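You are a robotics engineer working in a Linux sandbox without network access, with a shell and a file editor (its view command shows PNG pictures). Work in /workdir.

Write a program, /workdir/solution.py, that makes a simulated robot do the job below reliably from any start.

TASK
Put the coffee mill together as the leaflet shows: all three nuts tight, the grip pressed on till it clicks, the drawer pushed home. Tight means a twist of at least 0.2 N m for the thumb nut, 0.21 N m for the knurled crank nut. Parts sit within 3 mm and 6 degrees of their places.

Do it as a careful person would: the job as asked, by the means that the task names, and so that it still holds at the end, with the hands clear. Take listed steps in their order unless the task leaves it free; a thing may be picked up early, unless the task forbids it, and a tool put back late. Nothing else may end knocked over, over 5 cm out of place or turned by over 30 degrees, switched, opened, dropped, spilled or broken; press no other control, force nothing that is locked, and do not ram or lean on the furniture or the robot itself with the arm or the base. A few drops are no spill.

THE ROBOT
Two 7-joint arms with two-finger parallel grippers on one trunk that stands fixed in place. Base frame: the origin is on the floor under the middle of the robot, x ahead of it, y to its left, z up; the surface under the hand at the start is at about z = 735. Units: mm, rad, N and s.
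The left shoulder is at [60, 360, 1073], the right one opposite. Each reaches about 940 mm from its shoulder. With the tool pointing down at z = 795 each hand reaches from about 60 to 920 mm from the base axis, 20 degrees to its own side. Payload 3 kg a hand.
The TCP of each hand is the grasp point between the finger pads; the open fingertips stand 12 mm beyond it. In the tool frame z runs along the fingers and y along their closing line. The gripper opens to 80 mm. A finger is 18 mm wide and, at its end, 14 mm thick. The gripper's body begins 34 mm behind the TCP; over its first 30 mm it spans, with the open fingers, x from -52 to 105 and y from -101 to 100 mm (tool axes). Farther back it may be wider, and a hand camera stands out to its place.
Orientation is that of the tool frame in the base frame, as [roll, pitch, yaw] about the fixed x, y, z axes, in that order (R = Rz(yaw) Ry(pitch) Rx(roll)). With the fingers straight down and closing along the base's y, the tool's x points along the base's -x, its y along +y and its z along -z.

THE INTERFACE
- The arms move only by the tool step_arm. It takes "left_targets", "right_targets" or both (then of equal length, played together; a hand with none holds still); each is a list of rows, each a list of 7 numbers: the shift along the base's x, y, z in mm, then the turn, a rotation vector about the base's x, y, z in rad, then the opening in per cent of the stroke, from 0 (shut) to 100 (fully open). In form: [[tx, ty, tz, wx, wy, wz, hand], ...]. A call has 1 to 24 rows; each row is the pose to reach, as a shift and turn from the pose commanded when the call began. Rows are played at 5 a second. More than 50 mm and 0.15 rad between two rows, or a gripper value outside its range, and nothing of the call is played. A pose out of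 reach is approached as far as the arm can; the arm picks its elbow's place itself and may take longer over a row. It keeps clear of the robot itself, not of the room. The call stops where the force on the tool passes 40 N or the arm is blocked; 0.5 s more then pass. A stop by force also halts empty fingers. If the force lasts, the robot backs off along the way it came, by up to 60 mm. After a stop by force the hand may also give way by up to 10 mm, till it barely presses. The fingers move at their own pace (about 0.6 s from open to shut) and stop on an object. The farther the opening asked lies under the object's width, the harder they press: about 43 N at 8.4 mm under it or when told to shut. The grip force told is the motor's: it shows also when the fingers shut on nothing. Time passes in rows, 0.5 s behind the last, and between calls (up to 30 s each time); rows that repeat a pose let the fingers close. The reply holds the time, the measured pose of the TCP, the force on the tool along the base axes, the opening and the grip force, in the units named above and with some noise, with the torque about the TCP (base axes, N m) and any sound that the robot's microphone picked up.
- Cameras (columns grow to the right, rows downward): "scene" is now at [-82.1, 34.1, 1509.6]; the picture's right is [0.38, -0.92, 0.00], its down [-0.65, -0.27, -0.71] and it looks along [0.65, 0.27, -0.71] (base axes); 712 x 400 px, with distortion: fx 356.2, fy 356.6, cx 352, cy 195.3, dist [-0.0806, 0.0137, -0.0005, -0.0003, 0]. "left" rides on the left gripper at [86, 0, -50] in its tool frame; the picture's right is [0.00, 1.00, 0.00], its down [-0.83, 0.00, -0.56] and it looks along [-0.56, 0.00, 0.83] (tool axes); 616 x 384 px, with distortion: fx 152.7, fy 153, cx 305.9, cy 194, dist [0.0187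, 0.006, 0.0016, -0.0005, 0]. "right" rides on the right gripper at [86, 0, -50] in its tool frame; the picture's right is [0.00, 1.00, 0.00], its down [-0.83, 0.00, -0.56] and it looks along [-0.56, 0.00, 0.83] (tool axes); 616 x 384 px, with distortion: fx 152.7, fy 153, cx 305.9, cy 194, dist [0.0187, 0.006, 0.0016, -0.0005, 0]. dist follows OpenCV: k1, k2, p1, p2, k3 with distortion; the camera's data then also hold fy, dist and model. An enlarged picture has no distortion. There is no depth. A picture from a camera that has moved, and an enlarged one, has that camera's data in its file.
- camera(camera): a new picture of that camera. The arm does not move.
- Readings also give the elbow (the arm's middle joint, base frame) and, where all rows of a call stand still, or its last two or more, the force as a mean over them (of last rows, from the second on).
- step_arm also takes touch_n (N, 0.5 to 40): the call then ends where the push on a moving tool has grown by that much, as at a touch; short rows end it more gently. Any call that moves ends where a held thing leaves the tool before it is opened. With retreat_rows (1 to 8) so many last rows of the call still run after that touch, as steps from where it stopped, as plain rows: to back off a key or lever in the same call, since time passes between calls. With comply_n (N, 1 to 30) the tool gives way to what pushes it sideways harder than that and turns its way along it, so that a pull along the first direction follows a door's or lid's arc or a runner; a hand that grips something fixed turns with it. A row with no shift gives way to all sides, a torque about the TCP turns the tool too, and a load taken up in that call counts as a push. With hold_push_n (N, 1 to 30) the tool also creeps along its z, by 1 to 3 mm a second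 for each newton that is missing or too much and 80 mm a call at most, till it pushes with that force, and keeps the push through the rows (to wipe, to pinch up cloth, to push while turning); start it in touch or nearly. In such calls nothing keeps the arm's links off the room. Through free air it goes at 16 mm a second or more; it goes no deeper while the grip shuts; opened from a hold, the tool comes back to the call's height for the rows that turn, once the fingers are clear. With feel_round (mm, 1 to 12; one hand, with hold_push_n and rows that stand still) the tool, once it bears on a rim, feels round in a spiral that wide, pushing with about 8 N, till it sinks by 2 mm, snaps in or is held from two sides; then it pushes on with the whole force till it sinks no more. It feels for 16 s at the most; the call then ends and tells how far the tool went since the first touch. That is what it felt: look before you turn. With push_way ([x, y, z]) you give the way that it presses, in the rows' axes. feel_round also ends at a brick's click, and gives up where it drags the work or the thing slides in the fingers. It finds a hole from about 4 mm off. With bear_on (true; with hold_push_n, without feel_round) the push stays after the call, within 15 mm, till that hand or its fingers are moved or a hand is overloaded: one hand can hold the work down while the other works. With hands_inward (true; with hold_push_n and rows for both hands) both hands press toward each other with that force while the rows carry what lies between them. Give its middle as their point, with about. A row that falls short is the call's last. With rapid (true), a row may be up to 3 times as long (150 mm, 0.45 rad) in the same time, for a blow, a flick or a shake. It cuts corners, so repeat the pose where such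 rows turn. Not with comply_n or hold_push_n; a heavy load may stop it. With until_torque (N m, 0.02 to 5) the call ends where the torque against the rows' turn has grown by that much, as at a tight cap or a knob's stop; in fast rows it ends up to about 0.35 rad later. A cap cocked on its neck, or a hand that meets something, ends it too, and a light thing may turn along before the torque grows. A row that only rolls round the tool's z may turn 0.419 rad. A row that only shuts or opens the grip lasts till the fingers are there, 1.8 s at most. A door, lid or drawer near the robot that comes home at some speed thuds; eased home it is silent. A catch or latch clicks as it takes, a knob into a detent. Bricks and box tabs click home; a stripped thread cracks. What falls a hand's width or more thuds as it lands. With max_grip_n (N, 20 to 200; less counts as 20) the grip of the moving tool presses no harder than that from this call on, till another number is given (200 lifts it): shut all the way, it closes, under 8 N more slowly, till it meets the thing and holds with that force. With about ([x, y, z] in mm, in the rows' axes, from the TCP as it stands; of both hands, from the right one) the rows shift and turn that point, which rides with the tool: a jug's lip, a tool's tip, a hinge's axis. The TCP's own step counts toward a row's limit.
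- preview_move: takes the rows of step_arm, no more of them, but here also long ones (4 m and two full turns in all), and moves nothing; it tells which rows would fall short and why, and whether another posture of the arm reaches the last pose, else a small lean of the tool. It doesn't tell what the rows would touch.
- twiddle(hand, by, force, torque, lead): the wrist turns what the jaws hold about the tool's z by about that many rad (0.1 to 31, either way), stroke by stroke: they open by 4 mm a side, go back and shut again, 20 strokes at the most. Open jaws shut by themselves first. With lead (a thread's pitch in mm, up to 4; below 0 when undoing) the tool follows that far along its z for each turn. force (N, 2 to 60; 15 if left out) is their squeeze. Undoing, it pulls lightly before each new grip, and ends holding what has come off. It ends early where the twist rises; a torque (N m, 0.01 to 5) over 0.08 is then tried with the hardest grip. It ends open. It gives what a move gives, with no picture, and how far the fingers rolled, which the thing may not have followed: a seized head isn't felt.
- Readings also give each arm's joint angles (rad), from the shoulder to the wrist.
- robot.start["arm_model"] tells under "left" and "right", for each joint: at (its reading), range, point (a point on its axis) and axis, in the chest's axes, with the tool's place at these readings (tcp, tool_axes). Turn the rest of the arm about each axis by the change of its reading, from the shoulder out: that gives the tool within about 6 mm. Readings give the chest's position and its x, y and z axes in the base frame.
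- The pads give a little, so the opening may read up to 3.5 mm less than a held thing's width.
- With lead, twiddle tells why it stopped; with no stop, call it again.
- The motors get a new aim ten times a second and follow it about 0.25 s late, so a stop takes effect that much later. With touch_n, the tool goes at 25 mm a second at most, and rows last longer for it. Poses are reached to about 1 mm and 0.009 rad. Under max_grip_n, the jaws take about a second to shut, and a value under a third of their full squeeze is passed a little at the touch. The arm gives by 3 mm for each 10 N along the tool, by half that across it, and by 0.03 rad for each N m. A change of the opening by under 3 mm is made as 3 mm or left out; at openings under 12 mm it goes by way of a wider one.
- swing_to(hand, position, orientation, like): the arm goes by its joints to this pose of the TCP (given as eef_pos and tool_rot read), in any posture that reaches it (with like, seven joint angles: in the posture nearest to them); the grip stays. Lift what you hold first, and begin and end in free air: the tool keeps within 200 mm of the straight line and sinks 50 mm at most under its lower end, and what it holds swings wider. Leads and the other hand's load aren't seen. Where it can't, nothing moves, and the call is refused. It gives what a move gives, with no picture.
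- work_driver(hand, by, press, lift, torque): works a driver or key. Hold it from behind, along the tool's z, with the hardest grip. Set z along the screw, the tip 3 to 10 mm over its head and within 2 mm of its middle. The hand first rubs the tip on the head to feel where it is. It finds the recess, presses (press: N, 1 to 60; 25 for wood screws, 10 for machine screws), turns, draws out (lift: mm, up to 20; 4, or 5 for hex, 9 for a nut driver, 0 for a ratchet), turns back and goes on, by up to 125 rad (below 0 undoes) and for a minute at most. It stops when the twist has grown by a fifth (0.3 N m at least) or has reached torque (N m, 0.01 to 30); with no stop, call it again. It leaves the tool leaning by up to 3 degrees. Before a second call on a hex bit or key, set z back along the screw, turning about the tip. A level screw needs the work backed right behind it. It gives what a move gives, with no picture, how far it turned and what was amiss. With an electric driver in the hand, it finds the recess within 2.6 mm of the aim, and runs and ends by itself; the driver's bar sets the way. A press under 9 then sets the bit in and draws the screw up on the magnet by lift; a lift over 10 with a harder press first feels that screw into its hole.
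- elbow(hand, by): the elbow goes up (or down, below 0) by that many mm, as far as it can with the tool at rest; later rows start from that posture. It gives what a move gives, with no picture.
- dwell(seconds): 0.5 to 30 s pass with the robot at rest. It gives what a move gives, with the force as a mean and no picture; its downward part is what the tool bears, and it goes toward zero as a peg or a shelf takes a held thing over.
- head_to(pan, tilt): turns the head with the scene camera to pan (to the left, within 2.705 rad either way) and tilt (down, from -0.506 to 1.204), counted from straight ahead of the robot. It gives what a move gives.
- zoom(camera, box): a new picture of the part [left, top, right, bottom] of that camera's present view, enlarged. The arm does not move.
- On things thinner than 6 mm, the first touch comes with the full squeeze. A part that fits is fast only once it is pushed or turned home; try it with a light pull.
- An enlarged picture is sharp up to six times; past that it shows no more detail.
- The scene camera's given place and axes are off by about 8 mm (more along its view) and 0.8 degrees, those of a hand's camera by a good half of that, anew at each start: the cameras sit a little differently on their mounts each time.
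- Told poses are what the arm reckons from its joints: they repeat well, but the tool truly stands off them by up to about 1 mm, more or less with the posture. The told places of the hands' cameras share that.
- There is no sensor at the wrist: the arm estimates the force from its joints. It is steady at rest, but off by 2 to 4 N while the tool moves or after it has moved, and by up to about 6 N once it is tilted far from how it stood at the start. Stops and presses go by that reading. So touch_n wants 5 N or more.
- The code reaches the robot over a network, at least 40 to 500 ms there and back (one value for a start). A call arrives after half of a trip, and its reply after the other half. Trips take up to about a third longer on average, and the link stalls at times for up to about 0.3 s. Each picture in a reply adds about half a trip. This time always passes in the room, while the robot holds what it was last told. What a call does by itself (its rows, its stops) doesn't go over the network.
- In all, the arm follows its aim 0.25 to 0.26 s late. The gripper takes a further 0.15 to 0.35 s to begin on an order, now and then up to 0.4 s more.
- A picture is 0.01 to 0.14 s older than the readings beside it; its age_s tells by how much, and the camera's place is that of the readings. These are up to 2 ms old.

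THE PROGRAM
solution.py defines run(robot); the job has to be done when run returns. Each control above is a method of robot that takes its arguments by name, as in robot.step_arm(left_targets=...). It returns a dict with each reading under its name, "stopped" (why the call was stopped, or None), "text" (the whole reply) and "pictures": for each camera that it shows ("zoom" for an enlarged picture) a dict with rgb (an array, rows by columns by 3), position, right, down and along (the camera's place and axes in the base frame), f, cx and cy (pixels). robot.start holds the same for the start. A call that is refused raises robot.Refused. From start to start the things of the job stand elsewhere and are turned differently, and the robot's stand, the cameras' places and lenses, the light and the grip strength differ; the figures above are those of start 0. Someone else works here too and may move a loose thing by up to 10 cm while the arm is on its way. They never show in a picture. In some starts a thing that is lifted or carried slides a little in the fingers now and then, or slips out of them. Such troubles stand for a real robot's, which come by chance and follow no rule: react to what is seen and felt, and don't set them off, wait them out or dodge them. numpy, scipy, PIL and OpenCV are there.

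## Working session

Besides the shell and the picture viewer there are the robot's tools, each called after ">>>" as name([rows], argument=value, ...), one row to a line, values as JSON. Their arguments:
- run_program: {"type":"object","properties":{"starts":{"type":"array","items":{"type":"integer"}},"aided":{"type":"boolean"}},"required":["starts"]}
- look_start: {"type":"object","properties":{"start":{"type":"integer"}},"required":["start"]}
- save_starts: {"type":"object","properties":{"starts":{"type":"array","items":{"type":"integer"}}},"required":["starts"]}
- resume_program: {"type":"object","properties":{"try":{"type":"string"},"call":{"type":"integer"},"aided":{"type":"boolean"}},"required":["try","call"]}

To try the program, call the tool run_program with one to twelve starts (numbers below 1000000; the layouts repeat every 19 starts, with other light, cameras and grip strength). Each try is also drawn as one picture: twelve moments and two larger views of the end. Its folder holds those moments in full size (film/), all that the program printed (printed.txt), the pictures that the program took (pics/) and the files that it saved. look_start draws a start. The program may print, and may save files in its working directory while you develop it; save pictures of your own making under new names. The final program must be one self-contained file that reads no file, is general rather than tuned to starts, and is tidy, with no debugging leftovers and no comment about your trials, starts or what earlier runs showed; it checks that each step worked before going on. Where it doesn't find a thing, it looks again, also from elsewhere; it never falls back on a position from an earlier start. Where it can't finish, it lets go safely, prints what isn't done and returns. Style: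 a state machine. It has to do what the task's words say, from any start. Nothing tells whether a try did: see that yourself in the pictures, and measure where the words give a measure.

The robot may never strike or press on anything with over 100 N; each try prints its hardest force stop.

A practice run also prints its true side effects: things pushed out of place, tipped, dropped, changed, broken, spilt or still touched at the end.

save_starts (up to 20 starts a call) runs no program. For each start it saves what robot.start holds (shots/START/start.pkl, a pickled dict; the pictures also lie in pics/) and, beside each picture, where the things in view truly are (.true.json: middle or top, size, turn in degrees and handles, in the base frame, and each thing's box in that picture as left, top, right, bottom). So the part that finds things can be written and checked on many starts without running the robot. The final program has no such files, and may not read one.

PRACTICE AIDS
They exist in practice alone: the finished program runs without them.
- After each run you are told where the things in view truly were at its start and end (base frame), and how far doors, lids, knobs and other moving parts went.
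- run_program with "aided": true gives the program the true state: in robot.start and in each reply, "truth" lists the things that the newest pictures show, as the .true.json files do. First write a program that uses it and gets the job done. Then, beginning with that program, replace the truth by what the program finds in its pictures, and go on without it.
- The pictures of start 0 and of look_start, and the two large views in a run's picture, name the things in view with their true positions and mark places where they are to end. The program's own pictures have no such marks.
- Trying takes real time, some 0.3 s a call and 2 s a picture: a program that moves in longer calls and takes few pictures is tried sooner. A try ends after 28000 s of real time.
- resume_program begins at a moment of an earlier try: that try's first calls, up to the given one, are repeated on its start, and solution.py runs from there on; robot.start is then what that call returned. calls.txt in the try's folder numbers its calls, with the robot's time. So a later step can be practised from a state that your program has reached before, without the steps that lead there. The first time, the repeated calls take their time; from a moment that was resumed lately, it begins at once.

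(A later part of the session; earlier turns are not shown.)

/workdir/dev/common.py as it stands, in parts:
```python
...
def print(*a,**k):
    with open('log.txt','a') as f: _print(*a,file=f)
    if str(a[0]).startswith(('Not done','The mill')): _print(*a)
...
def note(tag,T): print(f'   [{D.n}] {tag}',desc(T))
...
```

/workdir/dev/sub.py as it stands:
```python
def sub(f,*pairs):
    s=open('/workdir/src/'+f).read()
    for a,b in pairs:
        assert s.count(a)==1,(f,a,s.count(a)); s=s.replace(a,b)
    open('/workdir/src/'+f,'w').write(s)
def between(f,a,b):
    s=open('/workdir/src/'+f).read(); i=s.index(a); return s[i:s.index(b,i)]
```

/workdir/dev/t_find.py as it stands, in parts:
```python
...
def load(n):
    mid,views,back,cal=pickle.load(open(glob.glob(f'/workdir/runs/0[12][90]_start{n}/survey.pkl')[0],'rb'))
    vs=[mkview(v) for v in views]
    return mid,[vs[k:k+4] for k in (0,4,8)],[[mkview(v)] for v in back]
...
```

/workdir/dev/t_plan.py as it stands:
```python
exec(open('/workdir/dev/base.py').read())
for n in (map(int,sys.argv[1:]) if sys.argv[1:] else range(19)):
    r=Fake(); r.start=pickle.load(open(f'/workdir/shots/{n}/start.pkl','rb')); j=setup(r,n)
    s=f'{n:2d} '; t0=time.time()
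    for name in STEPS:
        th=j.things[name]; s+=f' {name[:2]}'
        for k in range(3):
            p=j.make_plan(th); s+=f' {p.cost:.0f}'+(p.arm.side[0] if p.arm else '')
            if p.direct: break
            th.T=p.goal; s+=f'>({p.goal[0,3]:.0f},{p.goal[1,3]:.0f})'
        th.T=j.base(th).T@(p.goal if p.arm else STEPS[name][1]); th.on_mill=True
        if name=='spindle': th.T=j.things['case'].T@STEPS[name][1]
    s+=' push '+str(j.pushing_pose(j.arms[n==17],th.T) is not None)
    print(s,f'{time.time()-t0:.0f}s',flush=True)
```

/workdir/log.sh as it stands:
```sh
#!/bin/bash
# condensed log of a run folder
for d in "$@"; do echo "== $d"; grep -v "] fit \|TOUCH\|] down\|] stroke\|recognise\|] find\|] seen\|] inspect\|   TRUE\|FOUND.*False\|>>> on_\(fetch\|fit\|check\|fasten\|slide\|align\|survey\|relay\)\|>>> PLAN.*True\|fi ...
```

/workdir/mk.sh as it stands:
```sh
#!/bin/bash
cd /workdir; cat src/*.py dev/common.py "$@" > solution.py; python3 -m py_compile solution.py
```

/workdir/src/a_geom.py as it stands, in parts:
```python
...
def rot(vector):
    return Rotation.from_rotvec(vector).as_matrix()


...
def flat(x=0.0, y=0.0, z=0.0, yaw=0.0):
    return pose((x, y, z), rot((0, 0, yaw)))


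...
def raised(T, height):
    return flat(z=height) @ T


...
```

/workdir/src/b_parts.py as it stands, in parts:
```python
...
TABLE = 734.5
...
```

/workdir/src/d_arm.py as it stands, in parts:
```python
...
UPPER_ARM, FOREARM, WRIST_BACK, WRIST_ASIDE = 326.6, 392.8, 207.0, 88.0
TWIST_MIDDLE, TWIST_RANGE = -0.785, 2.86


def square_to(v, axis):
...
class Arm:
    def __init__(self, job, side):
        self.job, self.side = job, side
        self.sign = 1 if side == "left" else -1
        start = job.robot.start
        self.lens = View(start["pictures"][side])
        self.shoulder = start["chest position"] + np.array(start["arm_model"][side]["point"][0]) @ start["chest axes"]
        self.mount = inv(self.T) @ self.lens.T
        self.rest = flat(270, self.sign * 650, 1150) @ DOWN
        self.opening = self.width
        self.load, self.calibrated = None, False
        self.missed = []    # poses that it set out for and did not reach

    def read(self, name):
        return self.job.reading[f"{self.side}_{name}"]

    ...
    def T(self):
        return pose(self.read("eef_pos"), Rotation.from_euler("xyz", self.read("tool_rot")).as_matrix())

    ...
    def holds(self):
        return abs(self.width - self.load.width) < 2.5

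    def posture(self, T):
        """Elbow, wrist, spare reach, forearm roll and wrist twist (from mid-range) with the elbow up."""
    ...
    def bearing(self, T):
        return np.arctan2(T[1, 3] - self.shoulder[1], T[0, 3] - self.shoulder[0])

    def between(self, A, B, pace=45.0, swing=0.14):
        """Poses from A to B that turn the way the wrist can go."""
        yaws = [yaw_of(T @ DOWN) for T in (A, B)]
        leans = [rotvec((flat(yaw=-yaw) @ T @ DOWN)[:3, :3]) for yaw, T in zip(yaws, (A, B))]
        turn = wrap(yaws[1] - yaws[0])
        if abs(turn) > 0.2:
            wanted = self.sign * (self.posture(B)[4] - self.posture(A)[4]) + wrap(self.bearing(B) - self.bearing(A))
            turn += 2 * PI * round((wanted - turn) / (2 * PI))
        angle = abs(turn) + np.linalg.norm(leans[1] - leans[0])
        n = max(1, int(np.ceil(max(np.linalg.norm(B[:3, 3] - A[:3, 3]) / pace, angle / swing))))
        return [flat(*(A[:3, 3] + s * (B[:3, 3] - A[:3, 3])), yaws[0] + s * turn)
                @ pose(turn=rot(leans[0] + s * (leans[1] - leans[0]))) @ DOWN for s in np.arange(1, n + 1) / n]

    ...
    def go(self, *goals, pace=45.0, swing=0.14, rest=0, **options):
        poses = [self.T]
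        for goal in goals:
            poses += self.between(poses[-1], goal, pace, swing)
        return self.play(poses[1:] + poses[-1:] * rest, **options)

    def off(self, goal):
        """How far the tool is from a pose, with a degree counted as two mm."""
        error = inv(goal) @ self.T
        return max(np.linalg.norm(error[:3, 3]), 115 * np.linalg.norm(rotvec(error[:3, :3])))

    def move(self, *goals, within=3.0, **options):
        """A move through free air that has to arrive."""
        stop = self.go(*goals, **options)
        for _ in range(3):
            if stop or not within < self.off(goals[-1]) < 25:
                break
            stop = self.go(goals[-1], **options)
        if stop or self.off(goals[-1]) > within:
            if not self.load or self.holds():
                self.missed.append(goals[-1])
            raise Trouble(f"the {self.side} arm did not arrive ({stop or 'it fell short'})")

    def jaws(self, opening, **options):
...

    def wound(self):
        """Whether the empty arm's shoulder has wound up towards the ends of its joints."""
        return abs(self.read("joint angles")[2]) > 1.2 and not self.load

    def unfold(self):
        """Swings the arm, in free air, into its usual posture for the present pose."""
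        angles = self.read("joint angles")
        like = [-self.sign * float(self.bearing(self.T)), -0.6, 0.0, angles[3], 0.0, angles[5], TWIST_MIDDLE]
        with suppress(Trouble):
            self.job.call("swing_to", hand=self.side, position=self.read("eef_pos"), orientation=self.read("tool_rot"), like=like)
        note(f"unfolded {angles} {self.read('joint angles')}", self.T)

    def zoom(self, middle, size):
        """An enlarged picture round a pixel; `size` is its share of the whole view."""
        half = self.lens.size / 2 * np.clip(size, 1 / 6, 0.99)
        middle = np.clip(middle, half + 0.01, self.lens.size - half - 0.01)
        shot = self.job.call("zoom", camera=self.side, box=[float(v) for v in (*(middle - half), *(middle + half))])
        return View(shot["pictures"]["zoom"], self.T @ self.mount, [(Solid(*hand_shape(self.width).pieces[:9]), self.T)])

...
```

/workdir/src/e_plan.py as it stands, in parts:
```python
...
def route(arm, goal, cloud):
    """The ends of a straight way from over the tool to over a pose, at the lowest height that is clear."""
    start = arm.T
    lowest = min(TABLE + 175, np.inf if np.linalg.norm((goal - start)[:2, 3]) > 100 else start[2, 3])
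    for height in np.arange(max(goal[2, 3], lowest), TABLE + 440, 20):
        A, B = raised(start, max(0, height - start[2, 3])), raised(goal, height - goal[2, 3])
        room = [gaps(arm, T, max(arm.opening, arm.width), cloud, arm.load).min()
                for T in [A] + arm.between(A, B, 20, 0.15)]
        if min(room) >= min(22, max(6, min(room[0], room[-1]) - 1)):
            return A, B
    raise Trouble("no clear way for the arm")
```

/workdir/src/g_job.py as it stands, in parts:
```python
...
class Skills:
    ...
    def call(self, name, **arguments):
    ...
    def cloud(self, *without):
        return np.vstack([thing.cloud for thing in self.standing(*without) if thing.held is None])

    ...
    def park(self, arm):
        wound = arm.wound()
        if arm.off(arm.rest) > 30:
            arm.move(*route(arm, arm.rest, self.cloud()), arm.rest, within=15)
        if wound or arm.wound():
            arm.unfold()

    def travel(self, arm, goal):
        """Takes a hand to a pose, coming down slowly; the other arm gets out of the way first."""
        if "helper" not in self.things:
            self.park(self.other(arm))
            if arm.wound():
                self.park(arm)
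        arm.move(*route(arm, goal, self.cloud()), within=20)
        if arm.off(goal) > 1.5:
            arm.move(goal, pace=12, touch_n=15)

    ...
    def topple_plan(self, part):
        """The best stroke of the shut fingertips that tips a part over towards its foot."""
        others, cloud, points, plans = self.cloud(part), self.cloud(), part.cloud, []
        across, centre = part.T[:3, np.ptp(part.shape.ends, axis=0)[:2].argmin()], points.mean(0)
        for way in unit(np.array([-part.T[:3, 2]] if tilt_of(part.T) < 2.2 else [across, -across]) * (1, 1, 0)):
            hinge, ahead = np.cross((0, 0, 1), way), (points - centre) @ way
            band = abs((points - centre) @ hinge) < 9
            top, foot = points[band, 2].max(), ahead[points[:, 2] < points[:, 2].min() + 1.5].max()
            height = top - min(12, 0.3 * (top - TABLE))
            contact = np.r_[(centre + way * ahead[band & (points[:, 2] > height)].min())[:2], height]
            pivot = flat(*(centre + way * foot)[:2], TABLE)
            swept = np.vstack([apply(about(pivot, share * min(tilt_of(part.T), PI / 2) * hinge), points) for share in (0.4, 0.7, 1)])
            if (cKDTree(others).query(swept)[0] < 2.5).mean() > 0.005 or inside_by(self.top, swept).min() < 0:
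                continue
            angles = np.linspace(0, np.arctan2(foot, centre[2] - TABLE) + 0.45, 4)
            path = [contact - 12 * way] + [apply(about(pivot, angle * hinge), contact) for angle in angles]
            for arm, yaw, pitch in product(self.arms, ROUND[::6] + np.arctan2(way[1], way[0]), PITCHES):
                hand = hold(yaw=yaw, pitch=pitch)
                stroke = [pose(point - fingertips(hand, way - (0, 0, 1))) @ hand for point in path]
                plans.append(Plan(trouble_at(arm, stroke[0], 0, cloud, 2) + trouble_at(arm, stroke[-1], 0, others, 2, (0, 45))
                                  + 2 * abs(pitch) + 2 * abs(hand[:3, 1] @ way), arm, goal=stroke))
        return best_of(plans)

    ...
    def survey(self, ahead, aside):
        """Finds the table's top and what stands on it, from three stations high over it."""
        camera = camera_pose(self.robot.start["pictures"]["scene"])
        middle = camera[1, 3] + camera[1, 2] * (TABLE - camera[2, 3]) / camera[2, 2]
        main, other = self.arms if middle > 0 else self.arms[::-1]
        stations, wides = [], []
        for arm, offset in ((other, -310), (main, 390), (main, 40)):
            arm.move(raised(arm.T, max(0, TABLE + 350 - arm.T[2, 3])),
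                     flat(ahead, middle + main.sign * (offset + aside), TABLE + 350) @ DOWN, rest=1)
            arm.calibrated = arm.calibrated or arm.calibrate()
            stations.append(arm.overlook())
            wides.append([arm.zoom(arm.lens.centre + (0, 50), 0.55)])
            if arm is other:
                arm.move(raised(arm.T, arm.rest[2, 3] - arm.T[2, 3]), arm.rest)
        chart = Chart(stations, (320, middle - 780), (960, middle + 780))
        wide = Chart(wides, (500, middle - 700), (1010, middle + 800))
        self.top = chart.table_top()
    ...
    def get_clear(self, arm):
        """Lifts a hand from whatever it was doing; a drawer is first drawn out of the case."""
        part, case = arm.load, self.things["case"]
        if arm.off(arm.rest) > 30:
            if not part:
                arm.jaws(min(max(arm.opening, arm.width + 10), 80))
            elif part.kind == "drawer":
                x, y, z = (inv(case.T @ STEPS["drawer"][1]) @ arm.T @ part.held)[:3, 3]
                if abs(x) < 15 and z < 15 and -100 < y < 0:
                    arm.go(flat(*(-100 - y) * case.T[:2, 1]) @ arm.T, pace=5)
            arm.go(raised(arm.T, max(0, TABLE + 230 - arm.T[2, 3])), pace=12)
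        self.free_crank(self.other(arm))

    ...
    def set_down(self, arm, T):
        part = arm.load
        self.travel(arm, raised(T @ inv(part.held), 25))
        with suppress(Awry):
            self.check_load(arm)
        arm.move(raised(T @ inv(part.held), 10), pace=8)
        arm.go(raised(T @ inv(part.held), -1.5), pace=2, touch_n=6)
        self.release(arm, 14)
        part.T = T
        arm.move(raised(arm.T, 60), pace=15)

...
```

```bash
cd /workdir && python3 - <<'EOF'
exec(open('dev/sub.py').read())
sub('d_arm.py',
("""        self.missed = []    # poses that it set out for and did not reach
""","""        self.missed = []        # poses that it set out for and did not reach
        self.cramped = False    # whether a move has fallen short since it was last parked
"""),
("""            if not self.load or self.holds():
                self.missed.append(goals[-1])
""","""            if not self.load or self.holds():
                self.missed.append(goals[-1])
                self.cramped = not stop
"""),
("""    def between(self, A, B""","""    def over(self, T, height):
        \"\"\"A pose lifted to at least that height, and drawn in on the way if the arm would be too stretched.\"\"\"
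        rise = max(0, height - T[2, 3])
        inward = np.clip(18 - self.posture(raised(T, rise))[2], 0, rise / 3)
        return flat(*-inward * rot((0, 0, self.bearing(T)))[:2, 0], rise) @ T

    def between(self, A, B"""))
s=open('src/d_arm.py').read()
a=s.index('    def wound(self):'); b=s.index('    def zoom(self')
s=s[:a]+'''    def raise_elbow(self):
        """Brings an elbow that has sunk sideways back to the top."""
        for _ in range(2):
            if 0.3 < abs(self.read("joint angles")[2]) < 1.2:
                self.job.call("elbow", hand=self.side, by=300)

    def swing_to_rest(self):
        """Takes the arm by its joints to its rest, in its usual posture."""
        self.job.call("swing_to", hand=self.side, position=self.rest[:3, 3].tolist(),
                      orientation=Rotation.from_matrix(self.rest[:3, :3]).as_euler("xyz").tolist(), like=REST_JOINTS)
        note(f"unfolded {self.read('joint angles')}", self.T)

'''+s[b:]
s=s.replace("TWIST_MIDDLE, TWIST_RANGE = -0.785, 2.86\n","TWIST_MIDDLE, TWIST_RANGE = -0.785, 2.86\nREST_JOINTS = [-0.9, -0.6, 0.0, 2.5, 0.0, 1.3, -0.9]\n")
open('src/d_arm.py','w').write(s)
sub('e_plan.py',("A, B = raised(start, max(0, height - start[2, 3])), raised(goal, height - goal[2, 3])","A, B = arm.over(start, height), arm.over(goal, height)"))
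sub('g_job.py',
("""        wound = arm.wound()
        if arm.off(arm.rest) > 30:
            arm.move(*route(arm, arm.rest, self.cloud()), arm.rest, within=15)
        if wound or arm.wound():
            arm.unfold()
""","""        arm.cramped = False
        try:
            if arm.off(arm.rest) > 30:
                arm.move(*route(arm, arm.rest, self.cloud()), arm.rest, within=15)
        except Trouble:
            if arm.load or not arm.cramped:
                raise
            arm.swing_to_rest()
"""),
("""            if arm.wound():
                self.park(arm)
""","""            if arm.cramped and not arm.load:
                self.park(arm)
        if arm.off(arm.rest) < 30:
            arm.raise_elbow()
"""),
("arm.go(raised(arm.T, max(0, TABLE + 230 - arm.T[2, 3])), pace=12)","arm.go(arm.over(arm.T, TABLE + 230), pace=12)"),
("arm.move(raised(arm.T, max(0, TABLE + 350 - arm.T[2, 3])),\n                     flat(","arm.move(arm.over(arm.T, TABLE + 350), flat("),
("arm.move(raised(T @ inv(part.held), 10), pace=8)","arm.move(raised(T @ inv(part.held), 10), pace=8, touch_n=12)"),
("min(12, 0.3 * (top - TABLE))","0.15 * (top - TABLE)"))
EOF
grep -n "def survey" -A14 src/g_job.py | sed -n 6,10p; python3 - <<'EOF'
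import pickle,numpy as np
s=pickle.load(open('/workdir/shots/0/start.pkl','rb'))
m=s['arm_model']['right']
for k in('at','range','axis'): print(k,np.round(m[k],2).tolist())
EOF
grep -h unfolded runs/042_start3/log.txt | cut -c1-200 | head -3
```

```text
301-        stations, wides = [], []
302-        for arm, offset in ((other, -310), (main, 390), (main, 40)):
303-            arm.move(arm.over(arm.T, TABLE + 350), flat(ahead, middle + main.sign * (offset + aside), TABLE + 350) @ DOWN, rest=1)
304-            arm.calibrated = arm.calibrated or arm.calibrate()
305-            stations.append(arm.overlook())
at [0.73, -0.05, 0.12, 2.15, 0.01, 1.03, 0.85]
range [[-2.86, 2.86], [-1.73, 1.73], [-2.86, 2.86], [0.1, 3.04], [-2.86, 2.86], [-0.58, 3.12], [-3.65, 2.08]]
axis [[0.0, 0.0, 1.0], [-0.67, 0.74, 0.0], [-0.03, -0.03, 1.0], [-0.75, 0.66, -0.01], [0.57, 0.64, -0.51], [-0.75, 0.66, -0.0], [0.0, -0.0, -1.0]]
   [72] unfolded [1.466, 0.78, -2.58, 2.45, 0.389, 1.403, -1.321] [-0.874, -0.637, -0.056, 2.468, -0.037, 1.314, -0.908] [ 269.9  650.2 1149.9] yaw 43.51 tilt [ -66.49 -167.  ]
   [193] unfolded [0.607, -1.447, -0.845, 2.363, -0.927, 1.951, 0.005] [-0.354, -0.73, -0.468, 2.459, -0.307, 1.363, -0.648] [ 269.4 -650.1 1149.3] yaw 83.77 tilt [120.07 133.69]
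   [298] unfolded [0.532, -1.361, -0.85, 2.37, -0.88, 1.876, -0.054] [-0.529, -0.681, -0.333, 2.459, -0.211, 1.339, -0.744] [ 269.5  650.9 1151.2] yaw -77.04 tilt [-112.04  140.69]
```

```bash
cd /workdir && ./mk.sh dev/trace.py
python3 dev/t_plan.py 3 2>&1 | tail -12 | cut -c1-200
```

```text
 3  ri 3l sp 0l ho 5l br 4l th 2l th 4l cr 3l kn 2l gr 0l dr 2l>(601,36) 1l push True 9s
```

>>> run_program(starts=[30,31,33,38,39,40,41,42,43,44,46,47], aided=true)

```text
start 30: the program ran to its end; ended at 2422 s after 523 calls; force stops 0; side effects: none; picture: runs/044_start30/film.png
truly, at the start (base frame, mm): coffee mill case middle [524.0, 401.0, 808.0], turned 176.0 degrees; ring burr middle [561.0, 647.0, 748.0], turned -58.0 degrees; burr spindle middle [581.0, 528.0, 804.0], turned -93.0 degrees; brass mill hopper middle [730.0, 454.0, 757.0], turned -11.0 degrees; bearing bridge middle [460.0, 674.0, 740.0], turned -83.0 degrees; mill crank middle [629.0, 287.0, 748.0], turned 3.0 degrees; wooden mill drawer middle [726.0, -96.0, 754.0], turned 35.0 degrees; thumb nut middle [638.0, 184.0, 742.0], turned -81.0 degrees; thumb nut middle [456.0, 142.0, 742.0], turned 102.0 degrees; knurled crank nut middle [693.0, 148.0, 745.0], turned -164.0 degrees; crank grip middle [696.0, 340.0, 752.0], turned 69.0 degrees; spindle block middle [581.0, 528.0, 742.0], turned -93.0 degrees; table up button middle [395.0, -60.0, 692.0], slid to -0.0 (shut 0.0, open 2.0); table down button middle [395.0, -103.0, 692.0], slid to -0.0 (shut 0.0, open 2.0)
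truly, at the end (base frame, mm): coffee mill case middle [524.0, 399.0, 808.0], turned 176.0 degrees; ring burr middle [524.0, 399.0, 814.0], turned -4.0 degrees; burr spindle middle [524.0, 400.0, 852.0], turned -96.0 degrees; brass mill hopper middle [524.0, 400.0, 837.0], turned 124.0 degrees; bearing bridge middle [523.0, 400.0, 866.0], turned -4.0 degrees; mill crank middle [542.0, 152.0, 745.0], turned -130.0 degrees; wooden mill drawer middle [726.0, -96.0, 754.0], turned 35.0 degrees; thumb nut middle [584.0, 395.0, 878.0], turned -64.0 degrees; thumb nut middle [464.0, 404.0, 878.0], turned 133.0 degrees; knurled crank nut middle [693.0, 148.0, 745.0], turned -164.0 degrees; crank grip middle [696.0, 340.0, 752.0], turned 69.0 degrees
truly, parts that move: table up button slides from 0 (shut) to 2 (open) mm: -0 at the start, -0 to -0 on the way, -0 at the end; table down button slides from 0 (shut) to 2 (open) mm: -0 at the start, -0 to -0 on the way, -0 at the end; sit-stand table top slides from 0 (shut) to 400 (open) mm: -0 at the start, -0 to -0 on the way, -0 at the end
Not done: crank, knurled, grip, drawer

start 31: the program ran to its end; ended at 1904 s after 706 calls; force stops 0; side effects: none; picture: runs/044_start31/film.png
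truly, at the start (base frame, mm): coffee mill case middle [642.0, 372.0, 808.0], turned -39.0 degrees; ring burr middle [466.0, 427.0, 748.0], turned 26.0 degrees; burr spindle middle [565.0, 532.0, 804.0], turned -90.0 degrees; brass mill hopper middle [683.0, 698.0, 757.0], turned 73.0 degrees; bearing bridge middle [493.0, 704.0, 740.0], turned 134.0 degrees; mill crank middle [503.0, 116.0, 748.0], turned 149.0 degrees; wooden mill drawer middle [721.0, 132.0, 754.0], turned 106.0 degrees; thumb nut middle [500.0, 9.0, 742.0], turned 15.0 degrees; thumb nut middle [483.0, -81.0, 742.0], turned 148.0 degrees; knurled crank nut middle [565.0, 207.0, 745.0], turned -123.0 degrees; crank grip middle [593.0, 86.0, 752.0], turned -61.0 degrees; table up button middle [395.0, -60.0, 692.0], slid to -0.0 (shut 0.0, open 2.0); table down button middle [395.0, -103.0, 692.0], slid to -0.0 (shut 0.0, open 2.0); spindle block middle [565.0, 532.0, 742.0], turned -90.0 degrees
truly, at the end (base frame, mm): coffee mill case middle [641.0, 372.0, 808.0], turned -39.0 degrees; ring burr middle [641.0, 373.0, 814.0], turned -39.0 degrees; burr spindle middle [642.0, 372.0, 852.0], turned -128.0 degrees; brass mill hopper middle [641.0, 373.0, 837.0], turned 4.0 degrees; bearing bridge middle [642.0, 372.0, 866.0], turned 141.0 degrees; mill crank middle [674.0, 348.0, 902.0], turned -37.0 degrees; wooden mill drawer middle [721.0, 132.0, 754.0], turned 106.0 degrees; thumb nut middle [595.0, 410.0, 878.0], turned 85.0 degrees; thumb nut middle [688.0, 334.0, 878.0], turned 155.0 degrees; knurled crank nut middle [642.0, 372.0, 919.0], turned -85.0 degrees; crank grip middle [593.0, 86.0, 752.0], turned -61.0 degrees
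truly, parts that move: table up button slides from 0 (shut) to 2 (open) mm: -0 at the start, -0 to -0 on the way, -0 at the end; table down button slides from 0 (shut) to 2 (open) mm: -0 at the start, -0 to -0 on the way, -0 at the end; sit-stand table top slides from 0 (shut) to 400 (open) mm: -0 at the start, -0 to -0 on the way, -0 at the end
Not done: knurled, grip, drawer

start 33: the program ran to its end; ended at 1876 s after 706 calls; force stops 0; side effects: none; picture: runs/044_start33/film.png
truly, at the start (base frame, mm): coffee mill case middle [615.0, 409.0, 808.0], turned -2.0 degrees; ring burr middle [499.0, 634.0, 748.0], turned -20.0 degrees; burr spindle middle [637.0, 546.0, 804.0], turned -86.0 degrees; brass mill hopper middle [633.0, 706.0, 757.0], turned -125.0 degrees; bearing bridge middle [458.0, 813.0, 740.0], turned 143.0 degrees; mill crank middle [533.0, 267.0, 748.0], turned -136.0 degrees; wooden mill drawer middle [523.0, -43.0, 754.0], turned -77.0 degrees; thumb nut middle [732.0, 339.0, 742.0], turned -42.0 degrees; thumb nut middle [711.0, 257.0, 742.0], turned -38.0 degrees; knurled crank nut middle [466.0, 98.0, 745.0], turned 119.0 degrees; crank grip middle [640.0, 240.0, 752.0], turned 3.0 degrees; table up button middle [345.0, -10.0, 692.0], slid to -0.0 (shut 0.0, open 2.0); table down button middle [345.0, -53.0, 692.0], slid to -0.0 (shut 0.0, open 2.0); spindle block middle [637.0, 546.0, 742.0], turned -86.0 degrees
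truly, at the end (base frame, mm): coffee mill case middle [615.0, 407.0, 808.0], turned -2.0 degrees; ring burr middle [616.0, 407.0, 814.0], turned -2.0 degrees; burr spindle middle [615.0, 407.0, 852.0], turned -108.0 degrees; brass mill hopper middle [617.0, 407.0, 837.0], turned 170.0 degrees; bearing bridge middle [615.0, 407.0, 866.0], turned 177.0 degrees; mill crank middle [655.0, 405.0, 904.0], turned -2.0 degrees; wooden mill drawer middle [614.0, 385.0, 766.0], turned -2.0 degrees; thumb nut middle [675.0, 405.0, 878.0], turned 129.0 degrees; thumb nut middle [555.0, 410.0, 878.0], turned -51.0 degrees; knurled crank nut middle [616.0, 407.0, 913.0], turned 132.0 degrees; crank grip middle [698.0, 404.0, 916.0], turned 88.0 degrees
truly, parts that move: table up button slides from 0 (shut) to 2 (open) mm: -0 at the start, -0 to -0 on the way, -0 at the end; table down button slides from 0 (shut) to 2 (open) mm: -0 at the start, -0 to -0 on the way, -0 at the end; sit-stand table top slides from 0 (shut) to 400 (open) mm: -0 at the start, -0 to -0 on the way, -0 at the end
The mill is put together.

start 38: the program ran to its end; ended at 1290 s after 611 calls; force stops 0; side effects: none; picture: runs/044_start38/film.png
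truly, at the start (base frame, mm): coffee mill case middle [547.0, 468.0, 808.0], turned 179.0 degrees; ring burr middle [541.0, 595.0, 748.0], turned 174.0 degrees; burr spindle middle [636.0, 631.0, 804.0], turned -102.0 degrees; brass mill hopper middle [619.0, 771.0, 757.0], turned 122.0 degrees; bearing bridge middle [416.0, 692.0, 740.0], turned -78.0 degrees; mill crank middle [684.0, 20.0, 748.0], turned -81.0 degrees; wooden mill drawer middle [700.0, 383.0, 754.0], turned -179.0 degrees; thumb nut middle [536.0, 314.0, 742.0], turned 99.0 degrees; thumb nut middle [506.0, 114.0, 742.0], turned -45.0 degrees; knurled crank nut middle [610.0, 280.0, 745.0], turned -130.0 degrees; crank grip middle [571.0, 121.0, 752.0], turned 9.0 degrees; spindle block middle [636.0, 631.0, 742.0], turned -102.0 degrees; table up button middle [345.0, 40.0, 692.0], slid to -0.0 (shut 0.0, open 2.0); table down button middle [345.0, -3.0, 692.0], slid to -0.0 (shut 0.0, open 2.0)
truly, at the end (base frame, mm): coffee mill case middle [546.0, 467.0, 808.0], turned 178.0 degrees; ring burr middle [546.0, 468.0, 814.0], turned 178.0 degrees; burr spindle middle [546.0, 467.0, 852.0], turned -101.0 degrees; brass mill hopper middle [545.0, 467.0, 837.0], turned 35.0 degrees; bearing bridge middle [546.0, 467.0, 866.0], turned -2.0 degrees; mill crank middle [505.0, 469.0, 904.0], turned 178.0 degrees; wooden mill drawer middle [548.0, 489.0, 766.0], turned 178.0 degrees; thumb nut middle [606.0, 465.0, 878.0], turned -8.0 degrees; thumb nut middle [486.0, 469.0, 878.0], turned -45.0 degrees; knurled crank nut middle [545.0, 467.0, 913.0], turned -146.0 degrees; crank grip middle [463.0, 470.0, 916.0], turned 51.0 degrees
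truly, parts that move: table up button slides from 0 (shut) to 2 (open) mm: -0 at the start, -0 to -0 on the way, -0 at the end; table down button slides from 0 (shut) to 2 (open) mm: -0 at the start, -0 to -0 on the way, -0 at the end; sit-stand table top slides from 0 (shut) to 400 (open) mm: -0 at the start, -0 to -0 on the way, -0 at the end
The mill is put together.

start 39: the program ran to its end; ended at 1512 s after 636 calls; force stops 0; side effects: none; picture: runs/044_start39/film.png
truly, at the start (base frame, mm): coffee mill case middle [788.0, 288.0, 808.0], turned -103.0 degrees; ring burr middle [669.0, 590.0, 748.0], turned -47.0 degrees; burr spindle middle [551.0, 479.0, 804.0], turned -87.0 degrees; brass mill hopper middle [588.0, 759.0, 757.0], turned -167.0 degrees; bearing bridge middle [473.0, 698.0, 740.0], turned 64.0 degrees; mill crank middle [544.0, 190.0, 748.0], turned 0.0 degrees; wooden mill drawer middle [561.0, 332.0, 754.0], turned -71.0 degrees; thumb nut middle [460.0, 69.0, 742.0], turned -16.0 degrees; thumb nut middle [469.0, -88.0, 742.0], turned 136.0 degrees; knurled crank nut middle [652.0, 36.0, 745.0], turned 165.0 degrees; crank grip middle [594.0, -65.0, 752.0], turned -109.0 degrees; table up button middle [395.0, -60.0, 692.0], slid to -0.0 (shut 0.0, open 2.0); table down button middle [395.0, -103.0, 692.0], slid to -0.0 (shut 0.0, open 2.0); spindle block middle [551.0, 479.0, 742.0], turned -87.0 degrees
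truly, at the end (base frame, mm): coffee mill case middle [788.0, 287.0, 808.0], turned -106.0 degrees; ring burr middle [788.0, 287.0, 814.0], turned -106.0 degrees; burr spindle middle [788.0, 287.0, 852.0], turned -115.0 degrees; brass mill hopper middle [789.0, 288.0, 837.0], turned -170.0 degrees; bearing bridge middle [788.0, 288.0, 866.0], turned -106.0 degrees; mill crank middle [777.0, 249.0, 904.0], turned -106.0 degrees; wooden mill drawer middle [767.0, 292.0, 766.0], turned -106.0 degrees; thumb nut middle [805.0, 344.0, 878.0], turned -1.0 degrees; thumb nut middle [772.0, 229.0, 878.0], turned 153.0 degrees; knurled crank nut middle [788.0, 287.0, 913.0], turned 63.0 degrees; crank grip middle [765.0, 208.0, 917.0], turned -80.0 degrees
truly, parts that move: table up button slides from 0 (shut) to 2 (open) mm: -0 at the start, -0 to -0 on the way, -0 at the end; table down button slides from 0 (shut) to 2 (open) mm: -0 at the start, -0 to -0 on the way, -0 at the end; sit-stand table top slides from 0 (shut) to 400 (open) mm: -0 at the start, -0 to -0 on the way, -0 at the end
The mill is put together.

start 40: the program ran to its end; ended at 1356 s after 556 calls; force stops 0; side effects: none; picture: runs/044_start40/film.png
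truly, at the start (base frame, mm): coffee mill case middle [626.0, 311.0, 808.0], turned -163.0 degrees; ring burr middle [459.0, 700.0, 748.0], turned 71.0 degrees; burr spindle middle [654.0, 555.0, 804.0], turned -89.0 degrees; brass mill hopper middle [611.0, 743.0, 757.0], turned 163.0 degrees; bearing bridge middle [479.0, 548.0, 740.0], turned 78.0 degrees; mill crank middle [637.0, -55.0, 748.0], turned -12.0 degrees; wooden mill drawer middle [436.0, 376.0, 754.0], turned 177.0 degrees; thumb nut middle [584.0, 64.0, 742.0], turned 51.0 degrees; thumb nut middle [718.0, 156.0, 742.0], turned -121.0 degrees; knurled crank nut middle [396.0, 183.0, 745.0], turned 21.0 degrees; crank grip middle [458.0, 85.0, 752.0], turned -107.0 degrees; table up button middle [345.0, -10.0, 692.0], slid to -0.0 (shut 0.0, open 2.0); table down button middle [345.0, -53.0, 692.0], slid to -0.0 (shut 0.0, open 2.0); spindle block middle [654.0, 555.0, 742.0], turned -89.0 degrees
truly, at the end (base frame, mm): coffee mill case middle [626.0, 312.0, 808.0], turned -163.0 degrees; ring burr middle [626.0, 312.0, 814.0], turned 17.0 degrees; burr spindle middle [625.0, 311.0, 852.0], turned -81.0 degrees; brass mill hopper middle [625.0, 313.0, 837.0], turned -169.0 degrees; bearing bridge middle [625.0, 312.0, 866.0], turned -163.0 degrees; mill crank middle [587.0, 299.0, 904.0], turned -162.0 degrees; wooden mill drawer middle [619.0, 333.0, 766.0], turned -163.0 degrees; thumb nut middle [568.0, 295.0, 878.0], turned 70.0 degrees; thumb nut middle [683.0, 329.0, 878.0], turned -110.0 degrees; knurled crank nut middle [624.0, 311.0, 913.0], turned -95.0 degrees; crank grip middle [546.0, 286.0, 916.0], turned -99.0 degrees
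truly, parts that move: table up button slides from 0 (shut) to 2 (open) mm: -0 at the start, -0 to -0 on the way, -0 at the end; table down button slides from 0 (shut) to 2 (open) mm: -0 at the start, -0 to -0 on the way, -0 at the end; sit-stand table top slides from 0 (shut) to 400 (open) mm: -0 at the start, -0 to -0 on the way, -0 at the end
The mill is put together.

start 41: the program ran to its end; ended at 1368 s after 644 calls; force stops 0; side effects: none; picture: runs/044_start41/film.png
truly, at the start (base frame, mm): coffee mill case middle [768.0, 334.0, 808.0], turned -124.0 degrees; ring burr middle [488.0, 385.0, 748.0], turned -129.0 degrees; burr spindle middle [577.0, 527.0, 804.0], turned -79.0 degrees; brass mill hopper middle [558.0, 753.0, 757.0], turned -146.0 degrees; bearing bridge middle [690.0, 681.0, 740.0], turned -56.0 degrees; mill crank middle [580.0, 101.0, 748.0], turned -61.0 degrees; wooden mill drawer middle [720.0, 148.0, 754.0], turned 125.0 degrees; thumb nut middle [546.0, 261.0, 742.0], turned 162.0 degrees; thumb nut middle [751.0, -8.0, 742.0], turned -94.0 degrees; knurled crank nut middle [493.0, 245.0, 745.0], turned 175.0 degrees; crank grip middle [463.0, 44.0, 752.0], turned -156.0 degrees; table down button middle [345.0, -53.0, 692.0], slid to -0.0 (shut 0.0, open 2.0); table up button middle [345.0, -10.0, 692.0], slid to -0.0 (shut 0.0, open 2.0); spindle block middle [577.0, 527.0, 742.0], turned -79.0 degrees
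truly, at the end (base frame, mm): coffee mill case middle [768.0, 334.0, 808.0], turned -125.0 degrees; ring burr middle [767.0, 334.0, 814.0], turned -125.0 degrees; burr spindle middle [768.0, 334.0, 852.0], turned -134.0 degrees; brass mill hopper middle [767.0, 333.0, 837.0], turned -133.0 degrees; bearing bridge middle [768.0, 335.0, 866.0], turned -125.0 degrees; mill crank middle [745.0, 302.0, 904.0], turned -125.0 degrees; wooden mill drawer middle [749.0, 347.0, 766.0], turned -124.0 degrees; thumb nut middle [803.0, 383.0, 878.0], turned 82.0 degrees; thumb nut middle [734.0, 285.0, 878.0], turned -117.0 degrees; knurled crank nut middle [767.0, 334.0, 913.0], turned 36.0 degrees; crank grip middle [721.0, 266.0, 916.0], turned -118.0 degrees
truly, parts that move: table down button slides from 0 (shut) to 2 (open) mm: -0 at the start, -0 to -0 on the way, -0 at the end; table up button slides from 0 (shut) to 2 (open) mm: -0 at the start, -0 to -0 on the way, -0 at the end; sit-stand table top slides from 0 (shut) to 400 (open) mm: -0 at the start, -0 to -0 on the way, -0 at the end
The mill is put together.

start 42: the program ran to its end; ended at 1816 s after 701 calls; force stops 0; side effects: none; picture: runs/044_start42/film.png
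truly, at the start (base frame, mm): coffee mill case middle [671.0, 388.0, 808.0], turned 26.0 degrees; ring burr middle [537.0, 253.0, 748.0], turned 6.0 degrees; burr spindle middle [631.0, 594.0, 804.0], turned -106.0 degrees; brass mill hopper middle [493.0, 560.0, 757.0], turned -102.0 degrees; bearing bridge middle [558.0, 744.0, 740.0], turned 34.0 degrees; mill crank middle [709.0, 45.0, 748.0], turned 163.0 degrees; wooden mill drawer middle [789.0, 208.0, 754.0], turned -87.0 degrees; thumb nut middle [495.0, 426.0, 742.0], turned 124.0 degrees; thumb nut middle [495.0, -91.0, 742.0], turned -87.0 degrees; knurled crank nut middle [550.0, 149.0, 745.0], turned -94.0 degrees; crank grip middle [451.0, 302.0, 752.0], turned -98.0 degrees; table up button middle [395.0, -60.0, 692.0], slid to -0.0 (shut 0.0, open 2.0); spindle block middle [631.0, 594.0, 742.0], turned -106.0 degrees; table down button middle [395.0, -103.0, 692.0], slid to -0.0 (shut 0.0, open 2.0)
truly, at the end (base frame, mm): coffee mill case middle [669.0, 386.0, 808.0], turned 25.0 degrees; ring burr middle [668.0, 387.0, 814.0], turned -154.0 degrees; burr spindle middle [669.0, 386.0, 852.0], turned -165.0 degrees; brass mill hopper middle [667.0, 387.0, 837.0], turned -166.0 degrees; bearing bridge middle [669.0, 387.0, 866.0], turned 25.0 degrees; mill crank middle [706.0, 403.0, 904.0], turned 25.0 degrees; wooden mill drawer middle [678.0, 366.0, 766.0], turned 25.0 degrees; thumb nut middle [723.0, 412.0, 878.0], turned 118.0 degrees; thumb nut middle [615.0, 361.0, 878.0], turned 45.0 degrees; knurled crank nut middle [670.0, 387.0, 913.0], turned 154.0 degrees; crank grip middle [745.0, 421.0, 916.0], turned -77.0 degrees
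truly, parts that move: table up button slides from 0 (shut) to 2 (open) mm: -0 at the start, -0 to -0 on the way, -0 at the end; table down button slides from 0 (shut) to 2 (open) mm: -0 at the start, -0 to -0 on the way, -0 at the end; sit-stand table top slides from 0 (shut) to 400 (open) mm: -0 at the start, -0 to -0 on the way, -0 at the end
The mill is put together.

start 43: the program ran to its end; ended at 1500 s after 655 calls; force stops 0; side effects: none; picture: runs/044_start43/film.png
truly, at the start (base frame, mm): coffee mill case middle [685.0, 387.0, 808.0], turned -92.0 degrees; ring burr middle [726.0, 540.0, 748.0], turned -13.0 degrees; burr spindle middle [595.0, 522.0, 804.0], turned -93.0 degrees; brass mill hopper middle [469.0, 489.0, 757.0], turned -124.0 degrees; bearing bridge middle [602.0, 698.0, 740.0], turned 23.0 degrees; mill crank middle [643.0, 154.0, 748.0], turned -58.0 degrees; wooden mill drawer middle [487.0, 358.0, 754.0], turned 79.0 degrees; thumb nut middle [505.0, -12.0, 742.0], turned -130.0 degrees; thumb nut middle [544.0, 247.0, 742.0], turned -57.0 degrees; knurled crank nut middle [725.0, -81.0, 745.0], turned -129.0 degrees; crank grip middle [608.0, 12.0, 752.0], turned -84.0 degrees; spindle block middle [595.0, 522.0, 742.0], turned -93.0 degrees; table up button middle [395.0, -60.0, 692.0], slid to -0.0 (shut 0.0, open 2.0)
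truly, at the end (base frame, mm): coffee mill case middle [684.0, 388.0, 808.0], turned -93.0 degrees; ring burr middle [684.0, 388.0, 814.0], turned 87.0 degrees; burr spindle middle [683.0, 387.0, 852.0], turned -102.0 degrees; brass mill hopper middle [683.0, 389.0, 837.0], turned 122.0 degrees; bearing bridge middle [684.0, 388.0, 866.0], turned -93.0 degrees; mill crank middle [682.0, 347.0, 904.0], turned -93.0 degrees; wooden mill drawer middle [662.0, 389.0, 766.0], turned -93.0 degrees; thumb nut middle [680.0, 328.0, 878.0], turned -120.0 degrees; thumb nut middle [687.0, 448.0, 878.0], turned -24.0 degrees; knurled crank nut middle [683.0, 386.0, 913.0], turned -178.0 degrees; crank grip middle [680.0, 304.0, 916.0], turned -53.0 degrees
truly, parts that move: table up button slides from 0 (shut) to 2 (open) mm: -0 at the start, -0 to -0 on the way, -0 at the end; table down button slides from 0 (shut) to 2 (open) mm: -0 at the start, -0 to -0 on the way, -0 at the end; sit-stand table top slides from 0 (shut) to 400 (open) mm: -0 at the start, -0 to -0 on the way, -0 at the end
The mill is put together.

start 44: the program ran to its end; ended at 1423 s after 576 calls; force stops 0; side effects: none; picture: runs/044_start44/film.png
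truly, at the start (base frame, mm): coffee mill case middle [614.0, 419.0, 808.0], turned -174.0 degrees; ring burr middle [608.0, 585.0, 748.0], turned -79.0 degrees; burr spindle middle [522.0, 588.0, 804.0], turned -93.0 degrees; brass mill hopper middle [410.0, 524.0, 757.0], turned -64.0 degrees; bearing bridge middle [629.0, 722.0, 740.0], turned 103.0 degrees; mill crank middle [446.0, 226.0, 748.0], turned -79.0 degrees; wooden mill drawer middle [667.0, 229.0, 754.0], turned -139.0 degrees; thumb nut middle [549.0, 273.0, 742.0], turned -19.0 degrees; thumb nut middle [464.0, 101.0, 742.0], turned 62.0 degrees; knurled crank nut middle [428.0, 423.0, 745.0], turned -33.0 degrees; crank grip middle [633.0, 51.0, 752.0], turned 125.0 degrees; spindle block middle [522.0, 588.0, 742.0], turned -93.0 degrees; table up button middle [345.0, -10.0, 692.0], slid to -0.0 (shut 0.0, open 2.0); table down button middle [345.0, -53.0, 692.0], slid to -0.0 (shut 0.0, open 2.0)
truly, at the end (base frame, mm): coffee mill case middle [615.0, 418.0, 808.0], turned -174.0 degrees; ring burr middle [615.0, 419.0, 814.0], turned 6.0 degrees; burr spindle middle [615.0, 418.0, 852.0], turned -92.0 degrees; brass mill hopper middle [615.0, 419.0, 837.0], turned -58.0 degrees; bearing bridge middle [615.0, 419.0, 866.0], turned -173.0 degrees; mill crank middle [575.0, 413.0, 904.0], turned -172.0 degrees; wooden mill drawer middle [612.0, 440.0, 766.0], turned -174.0 degrees; thumb nut middle [675.0, 425.0, 878.0], turned -122.0 degrees; thumb nut middle [556.0, 412.0, 878.0], turned 94.0 degrees; knurled crank nut middle [614.0, 418.0, 913.0], turned 178.0 degrees; crank grip middle [533.0, 407.0, 916.0], turned 162.0 degrees
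truly, parts that move: table up button slides from 0 (shut) to 2 (open) mm: -0 at the start, -0 to -0 on the way, -0 at the end; table down button slides from 0 (shut) to 2 (open) mm: -0 at the start, -0 to -0 on the way, -0 at the end; sit-stand table top slides from 0 (shut) to 400 (open) mm: -0 at the start, -0 to -0 on the way, -0 at the end
The mill is put together.

start 46: the program ran to its end; ended at 1637 s after 634 calls; force stops 0; side effects: none; picture: runs/044_start46/film.png
truly, at the start (base frame, mm): coffee mill case middle [483.0, 439.0, 808.0], turned 2.0 degrees; ring burr middle [442.0, 641.0, 748.0], turned 166.0 degrees; burr spindle middle [554.0, 575.0, 804.0], turned -64.0 degrees; brass mill hopper middle [699.0, 640.0, 757.0], turned -15.0 degrees; bearing bridge middle [461.0, 805.0, 740.0], turned -30.0 degrees; mill crank middle [456.0, 57.0, 748.0], turned 82.0 degrees; wooden mill drawer middle [709.0, 310.0, 754.0], turned 43.0 degrees; thumb nut middle [705.0, 477.0, 742.0], turned -146.0 degrees; thumb nut middle [520.0, 88.0, 742.0], turned -140.0 degrees; knurled crank nut middle [419.0, 186.0, 745.0], turned -142.0 degrees; crank grip middle [530.0, -54.0, 752.0], turned 2.0 degrees; spindle block middle [554.0, 575.0, 742.0], turned -64.0 degrees; table up button middle [345.0, -10.0, 692.0], slid to -0.0 (shut 0.0, open 2.0); table down button middle [345.0, -53.0, 692.0], slid to -0.0 (shut 0.0, open 2.0); sit-stand table top middle [696.0, 395.0, 688.0], slid to -0.0 (shut 0.0, open 400.0)
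truly, at the end (base frame, mm): coffee mill case middle [482.0, 439.0, 808.0], turned 3.0 degrees; ring burr middle [483.0, 439.0, 814.0], turned -178.0 degrees; burr spindle middle [482.0, 439.0, 852.0], turned -96.0 degrees; brass mill hopper middle [484.0, 440.0, 837.0], turned 119.0 degrees; bearing bridge middle [481.0, 439.0, 866.0], turned 3.0 degrees; mill crank middle [522.0, 441.0, 904.0], turned 3.0 degrees; wooden mill drawer middle [483.0, 417.0, 766.0], turned 3.0 degrees; thumb nut middle [422.0, 437.0, 878.0], turned -144.0 degrees; thumb nut middle [542.0, 442.0, 878.0], turned -149.0 degrees; knurled crank nut middle [482.0, 439.0, 913.0], turned 89.0 degrees; crank grip middle [564.0, 443.0, 917.0], turned 49.0 degrees
truly, parts that move: table up button slides from 0 (shut) to 2 (open) mm: -0 at the start, -0 to -0 on the way, -0 at the end; table down button slides from 0 (shut) to 2 (open) mm: -0 at the start, -0 to -0 on the way, -0 at the end; sit-stand table top slides from 0 (shut) to 400 (open) mm: -0 at the start, -0 to -0 on the way, -0 at the end
The mill is put together.

start 47: the program ran to its end; ended at 1725 s after 802 calls; force stops 0; side effects: none; picture: runs/044_start47/film.png
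truly, at the start (base frame, mm): coffee mill case middle [587.0, 388.0, 808.0], turned 32.0 degrees; ring burr middle [575.0, 611.0, 748.0], turned -98.0 degrees; burr spindle middle [662.0, 551.0, 804.0], turned -98.0 degrees; brass mill hopper middle [761.0, 693.0, 757.0], turned 100.0 degrees; bearing bridge middle [506.0, 715.0, 740.0], turned 84.0 degrees; mill crank middle [497.0, 123.0, 748.0], turned -111.0 degrees; wooden mill drawer middle [689.0, 198.0, 754.0], turned -74.0 degrees; thumb nut middle [720.0, 84.0, 742.0], turned -4.0 degrees; thumb nut middle [850.0, 170.0, 742.0], turned -147.0 degrees; knurled crank nut middle [699.0, 1.0, 745.0], turned 120.0 degrees; crank grip middle [665.0, -105.0, 752.0], turned -107.0 degrees; spindle block middle [662.0, 551.0, 742.0], turned -98.0 degrees
truly, at the end (base frame, mm): coffee mill case middle [573.0, 407.0, 808.0], turned 30.0 degrees; ring burr middle [573.0, 406.0, 814.0], turned -150.0 degrees; burr spindle middle [574.0, 407.0, 852.0], turned -165.0 degrees; brass mill hopper middle [574.0, 407.0, 837.0], turned -152.0 degrees; bearing bridge middle [574.0, 408.0, 866.0], turned 30.0 degrees; mill crank middle [610.0, 427.0, 904.0], turned 28.0 degrees; wooden mill drawer middle [584.0, 388.0, 766.0], turned 30.0 degrees; thumb nut middle [625.0, 436.0, 878.0], turned 6.0 degrees; thumb nut middle [521.0, 377.0, 878.0], turned 35.0 degrees; knurled crank nut middle [576.0, 408.0, 913.0], turned 103.0 degrees; crank grip middle [648.0, 447.0, 915.0], turned -82.0 degrees
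truly, parts that move: table up button slides from 0 (shut) to 2 (open) mm: -0 at the start, -0 to -0 on the way, -0 at the end; table down button slides from 0 (shut) to 2 (open) mm: -0 at the start, -0 to -0 on the way, -0 at the end; sit-stand table top slides from 0 (shut) to 400 (open) mm: -0 at the start, -0 to -0 on the way, -0 at the end
The mill is put together.
```

```bash
cd /workdir; N=60 W=170 ./log.sh runs/044_start30 | grep -v "] confirm" | tail -48
```

```text
== runs/044_start30
   ! 83 step_arm ['heard: thud', 'stopped in row 7 (left hand): the held thing left the tool; the commanded pose is now the measured one']
fit: the left arm did not arrive (stopped in row 7 (left hand): the held thing left the tool; the commanded pose is now the measured one)
>>> on_recover hopper t 138.4 w 0.0 call 83
>>> on_search hopper t 140.6 w 10.0 call 85
   SPOT 90 hopper [648.87 429.72] TRUE [([630.0, 606.0, 764.0], 46.0, 171)]
   CONFIRM [98] hopper 0.79 lean 171 [631. 606. 764.]
   SPOTTED True [631.75 609.76 786.66] yaw -26.80 tilt [166.11  39.9 ] [630.93 606.27 764.44]
>>> PLAN hopper 2.5 left False [0. 0. 4.] yaw 126.99 tilt [-31.61 143.86]
>>> on_search hopper t 289.8 w 71.5 call 115
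   SPOT 120 hopper [531.85  27.18] TRUE [([544.0, 18.0, 769.0], 94.0, 66)]
   CONFIRM [125] hopper 0.78 lean 66 [544.  16. 769.]
   SPOTTED True [544.96  -4.41 759.39] yaw 93.89 tilt [ 0.04 65.7 ] [543.59  16.04 768.65]
>>> on_shove hopper t 338.8 w None call 125
>>> STROKE hopper left 5 1.3 [541.81  43.06 817.61] yaw -86.15 tilt [0. 0.] to [546.62 -28.29 804.66] thing [544.96  -4.41 759.39] yaw 93.89 tilt [ 0.04 65.7 ]
>>> on_search hopper t 358.4 w 0.0 call 131
   SPOT 136 hopper [549.47 -55.02] TRUE [([547.0, -30.0, 757.0], 93.0, 0)]
   CONFIRM [141] hopper 0.88 lean 0 [546. -31. 757.]
   SPOTTED True [546.41 -30.53 734.95] yaw -0.90 tilt [-0.03 -0.08] [546.38 -30.52 757.45]
fetch: the thumb is not where it was
>>> on_recover thumb2 t 715.4 w 41.2 call 241
>>> on_search thumb2 t 720.9 w 51.3 call 243
   SPOT 248 thumb2 [456.19 141.47] TRUE [([584.0, 395.0, 878.0], -64.0, 0), ([532.0, 79.0, 742.0], 109.0, 0)]
   CONFIRM [253] thumb 0.68 lean 0 [532.  78. 742.]
   SPOTTED True [532.22  77.87 734.55] yaw 0.16 tilt [-0.   -0.01] [532.22  77.87 742.05]
>>> PLAN crank 6.7 left False [81.7  0.  26. ] yaw -90.00 tilt [0. 0.]
   ! 327 step_arm ['heard: thud', 'stopped in row 15 (left hand): the held thing left the tool; the commanded pose is now the measured one']
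fit: the left arm did not arrive (stopped in row 15 (left hand): the held thing left the tool; the commanded pose is now the measured one)
>>> on_recover crank t 1005.0 w 0.0 call 327
>>> on_search crank t 1007.5 w 10.0 call 329
   SPOT 334 crank [505.23 224.15] TRUE [([492.0, 224.0, 742.0], -109.0, 171)]
```

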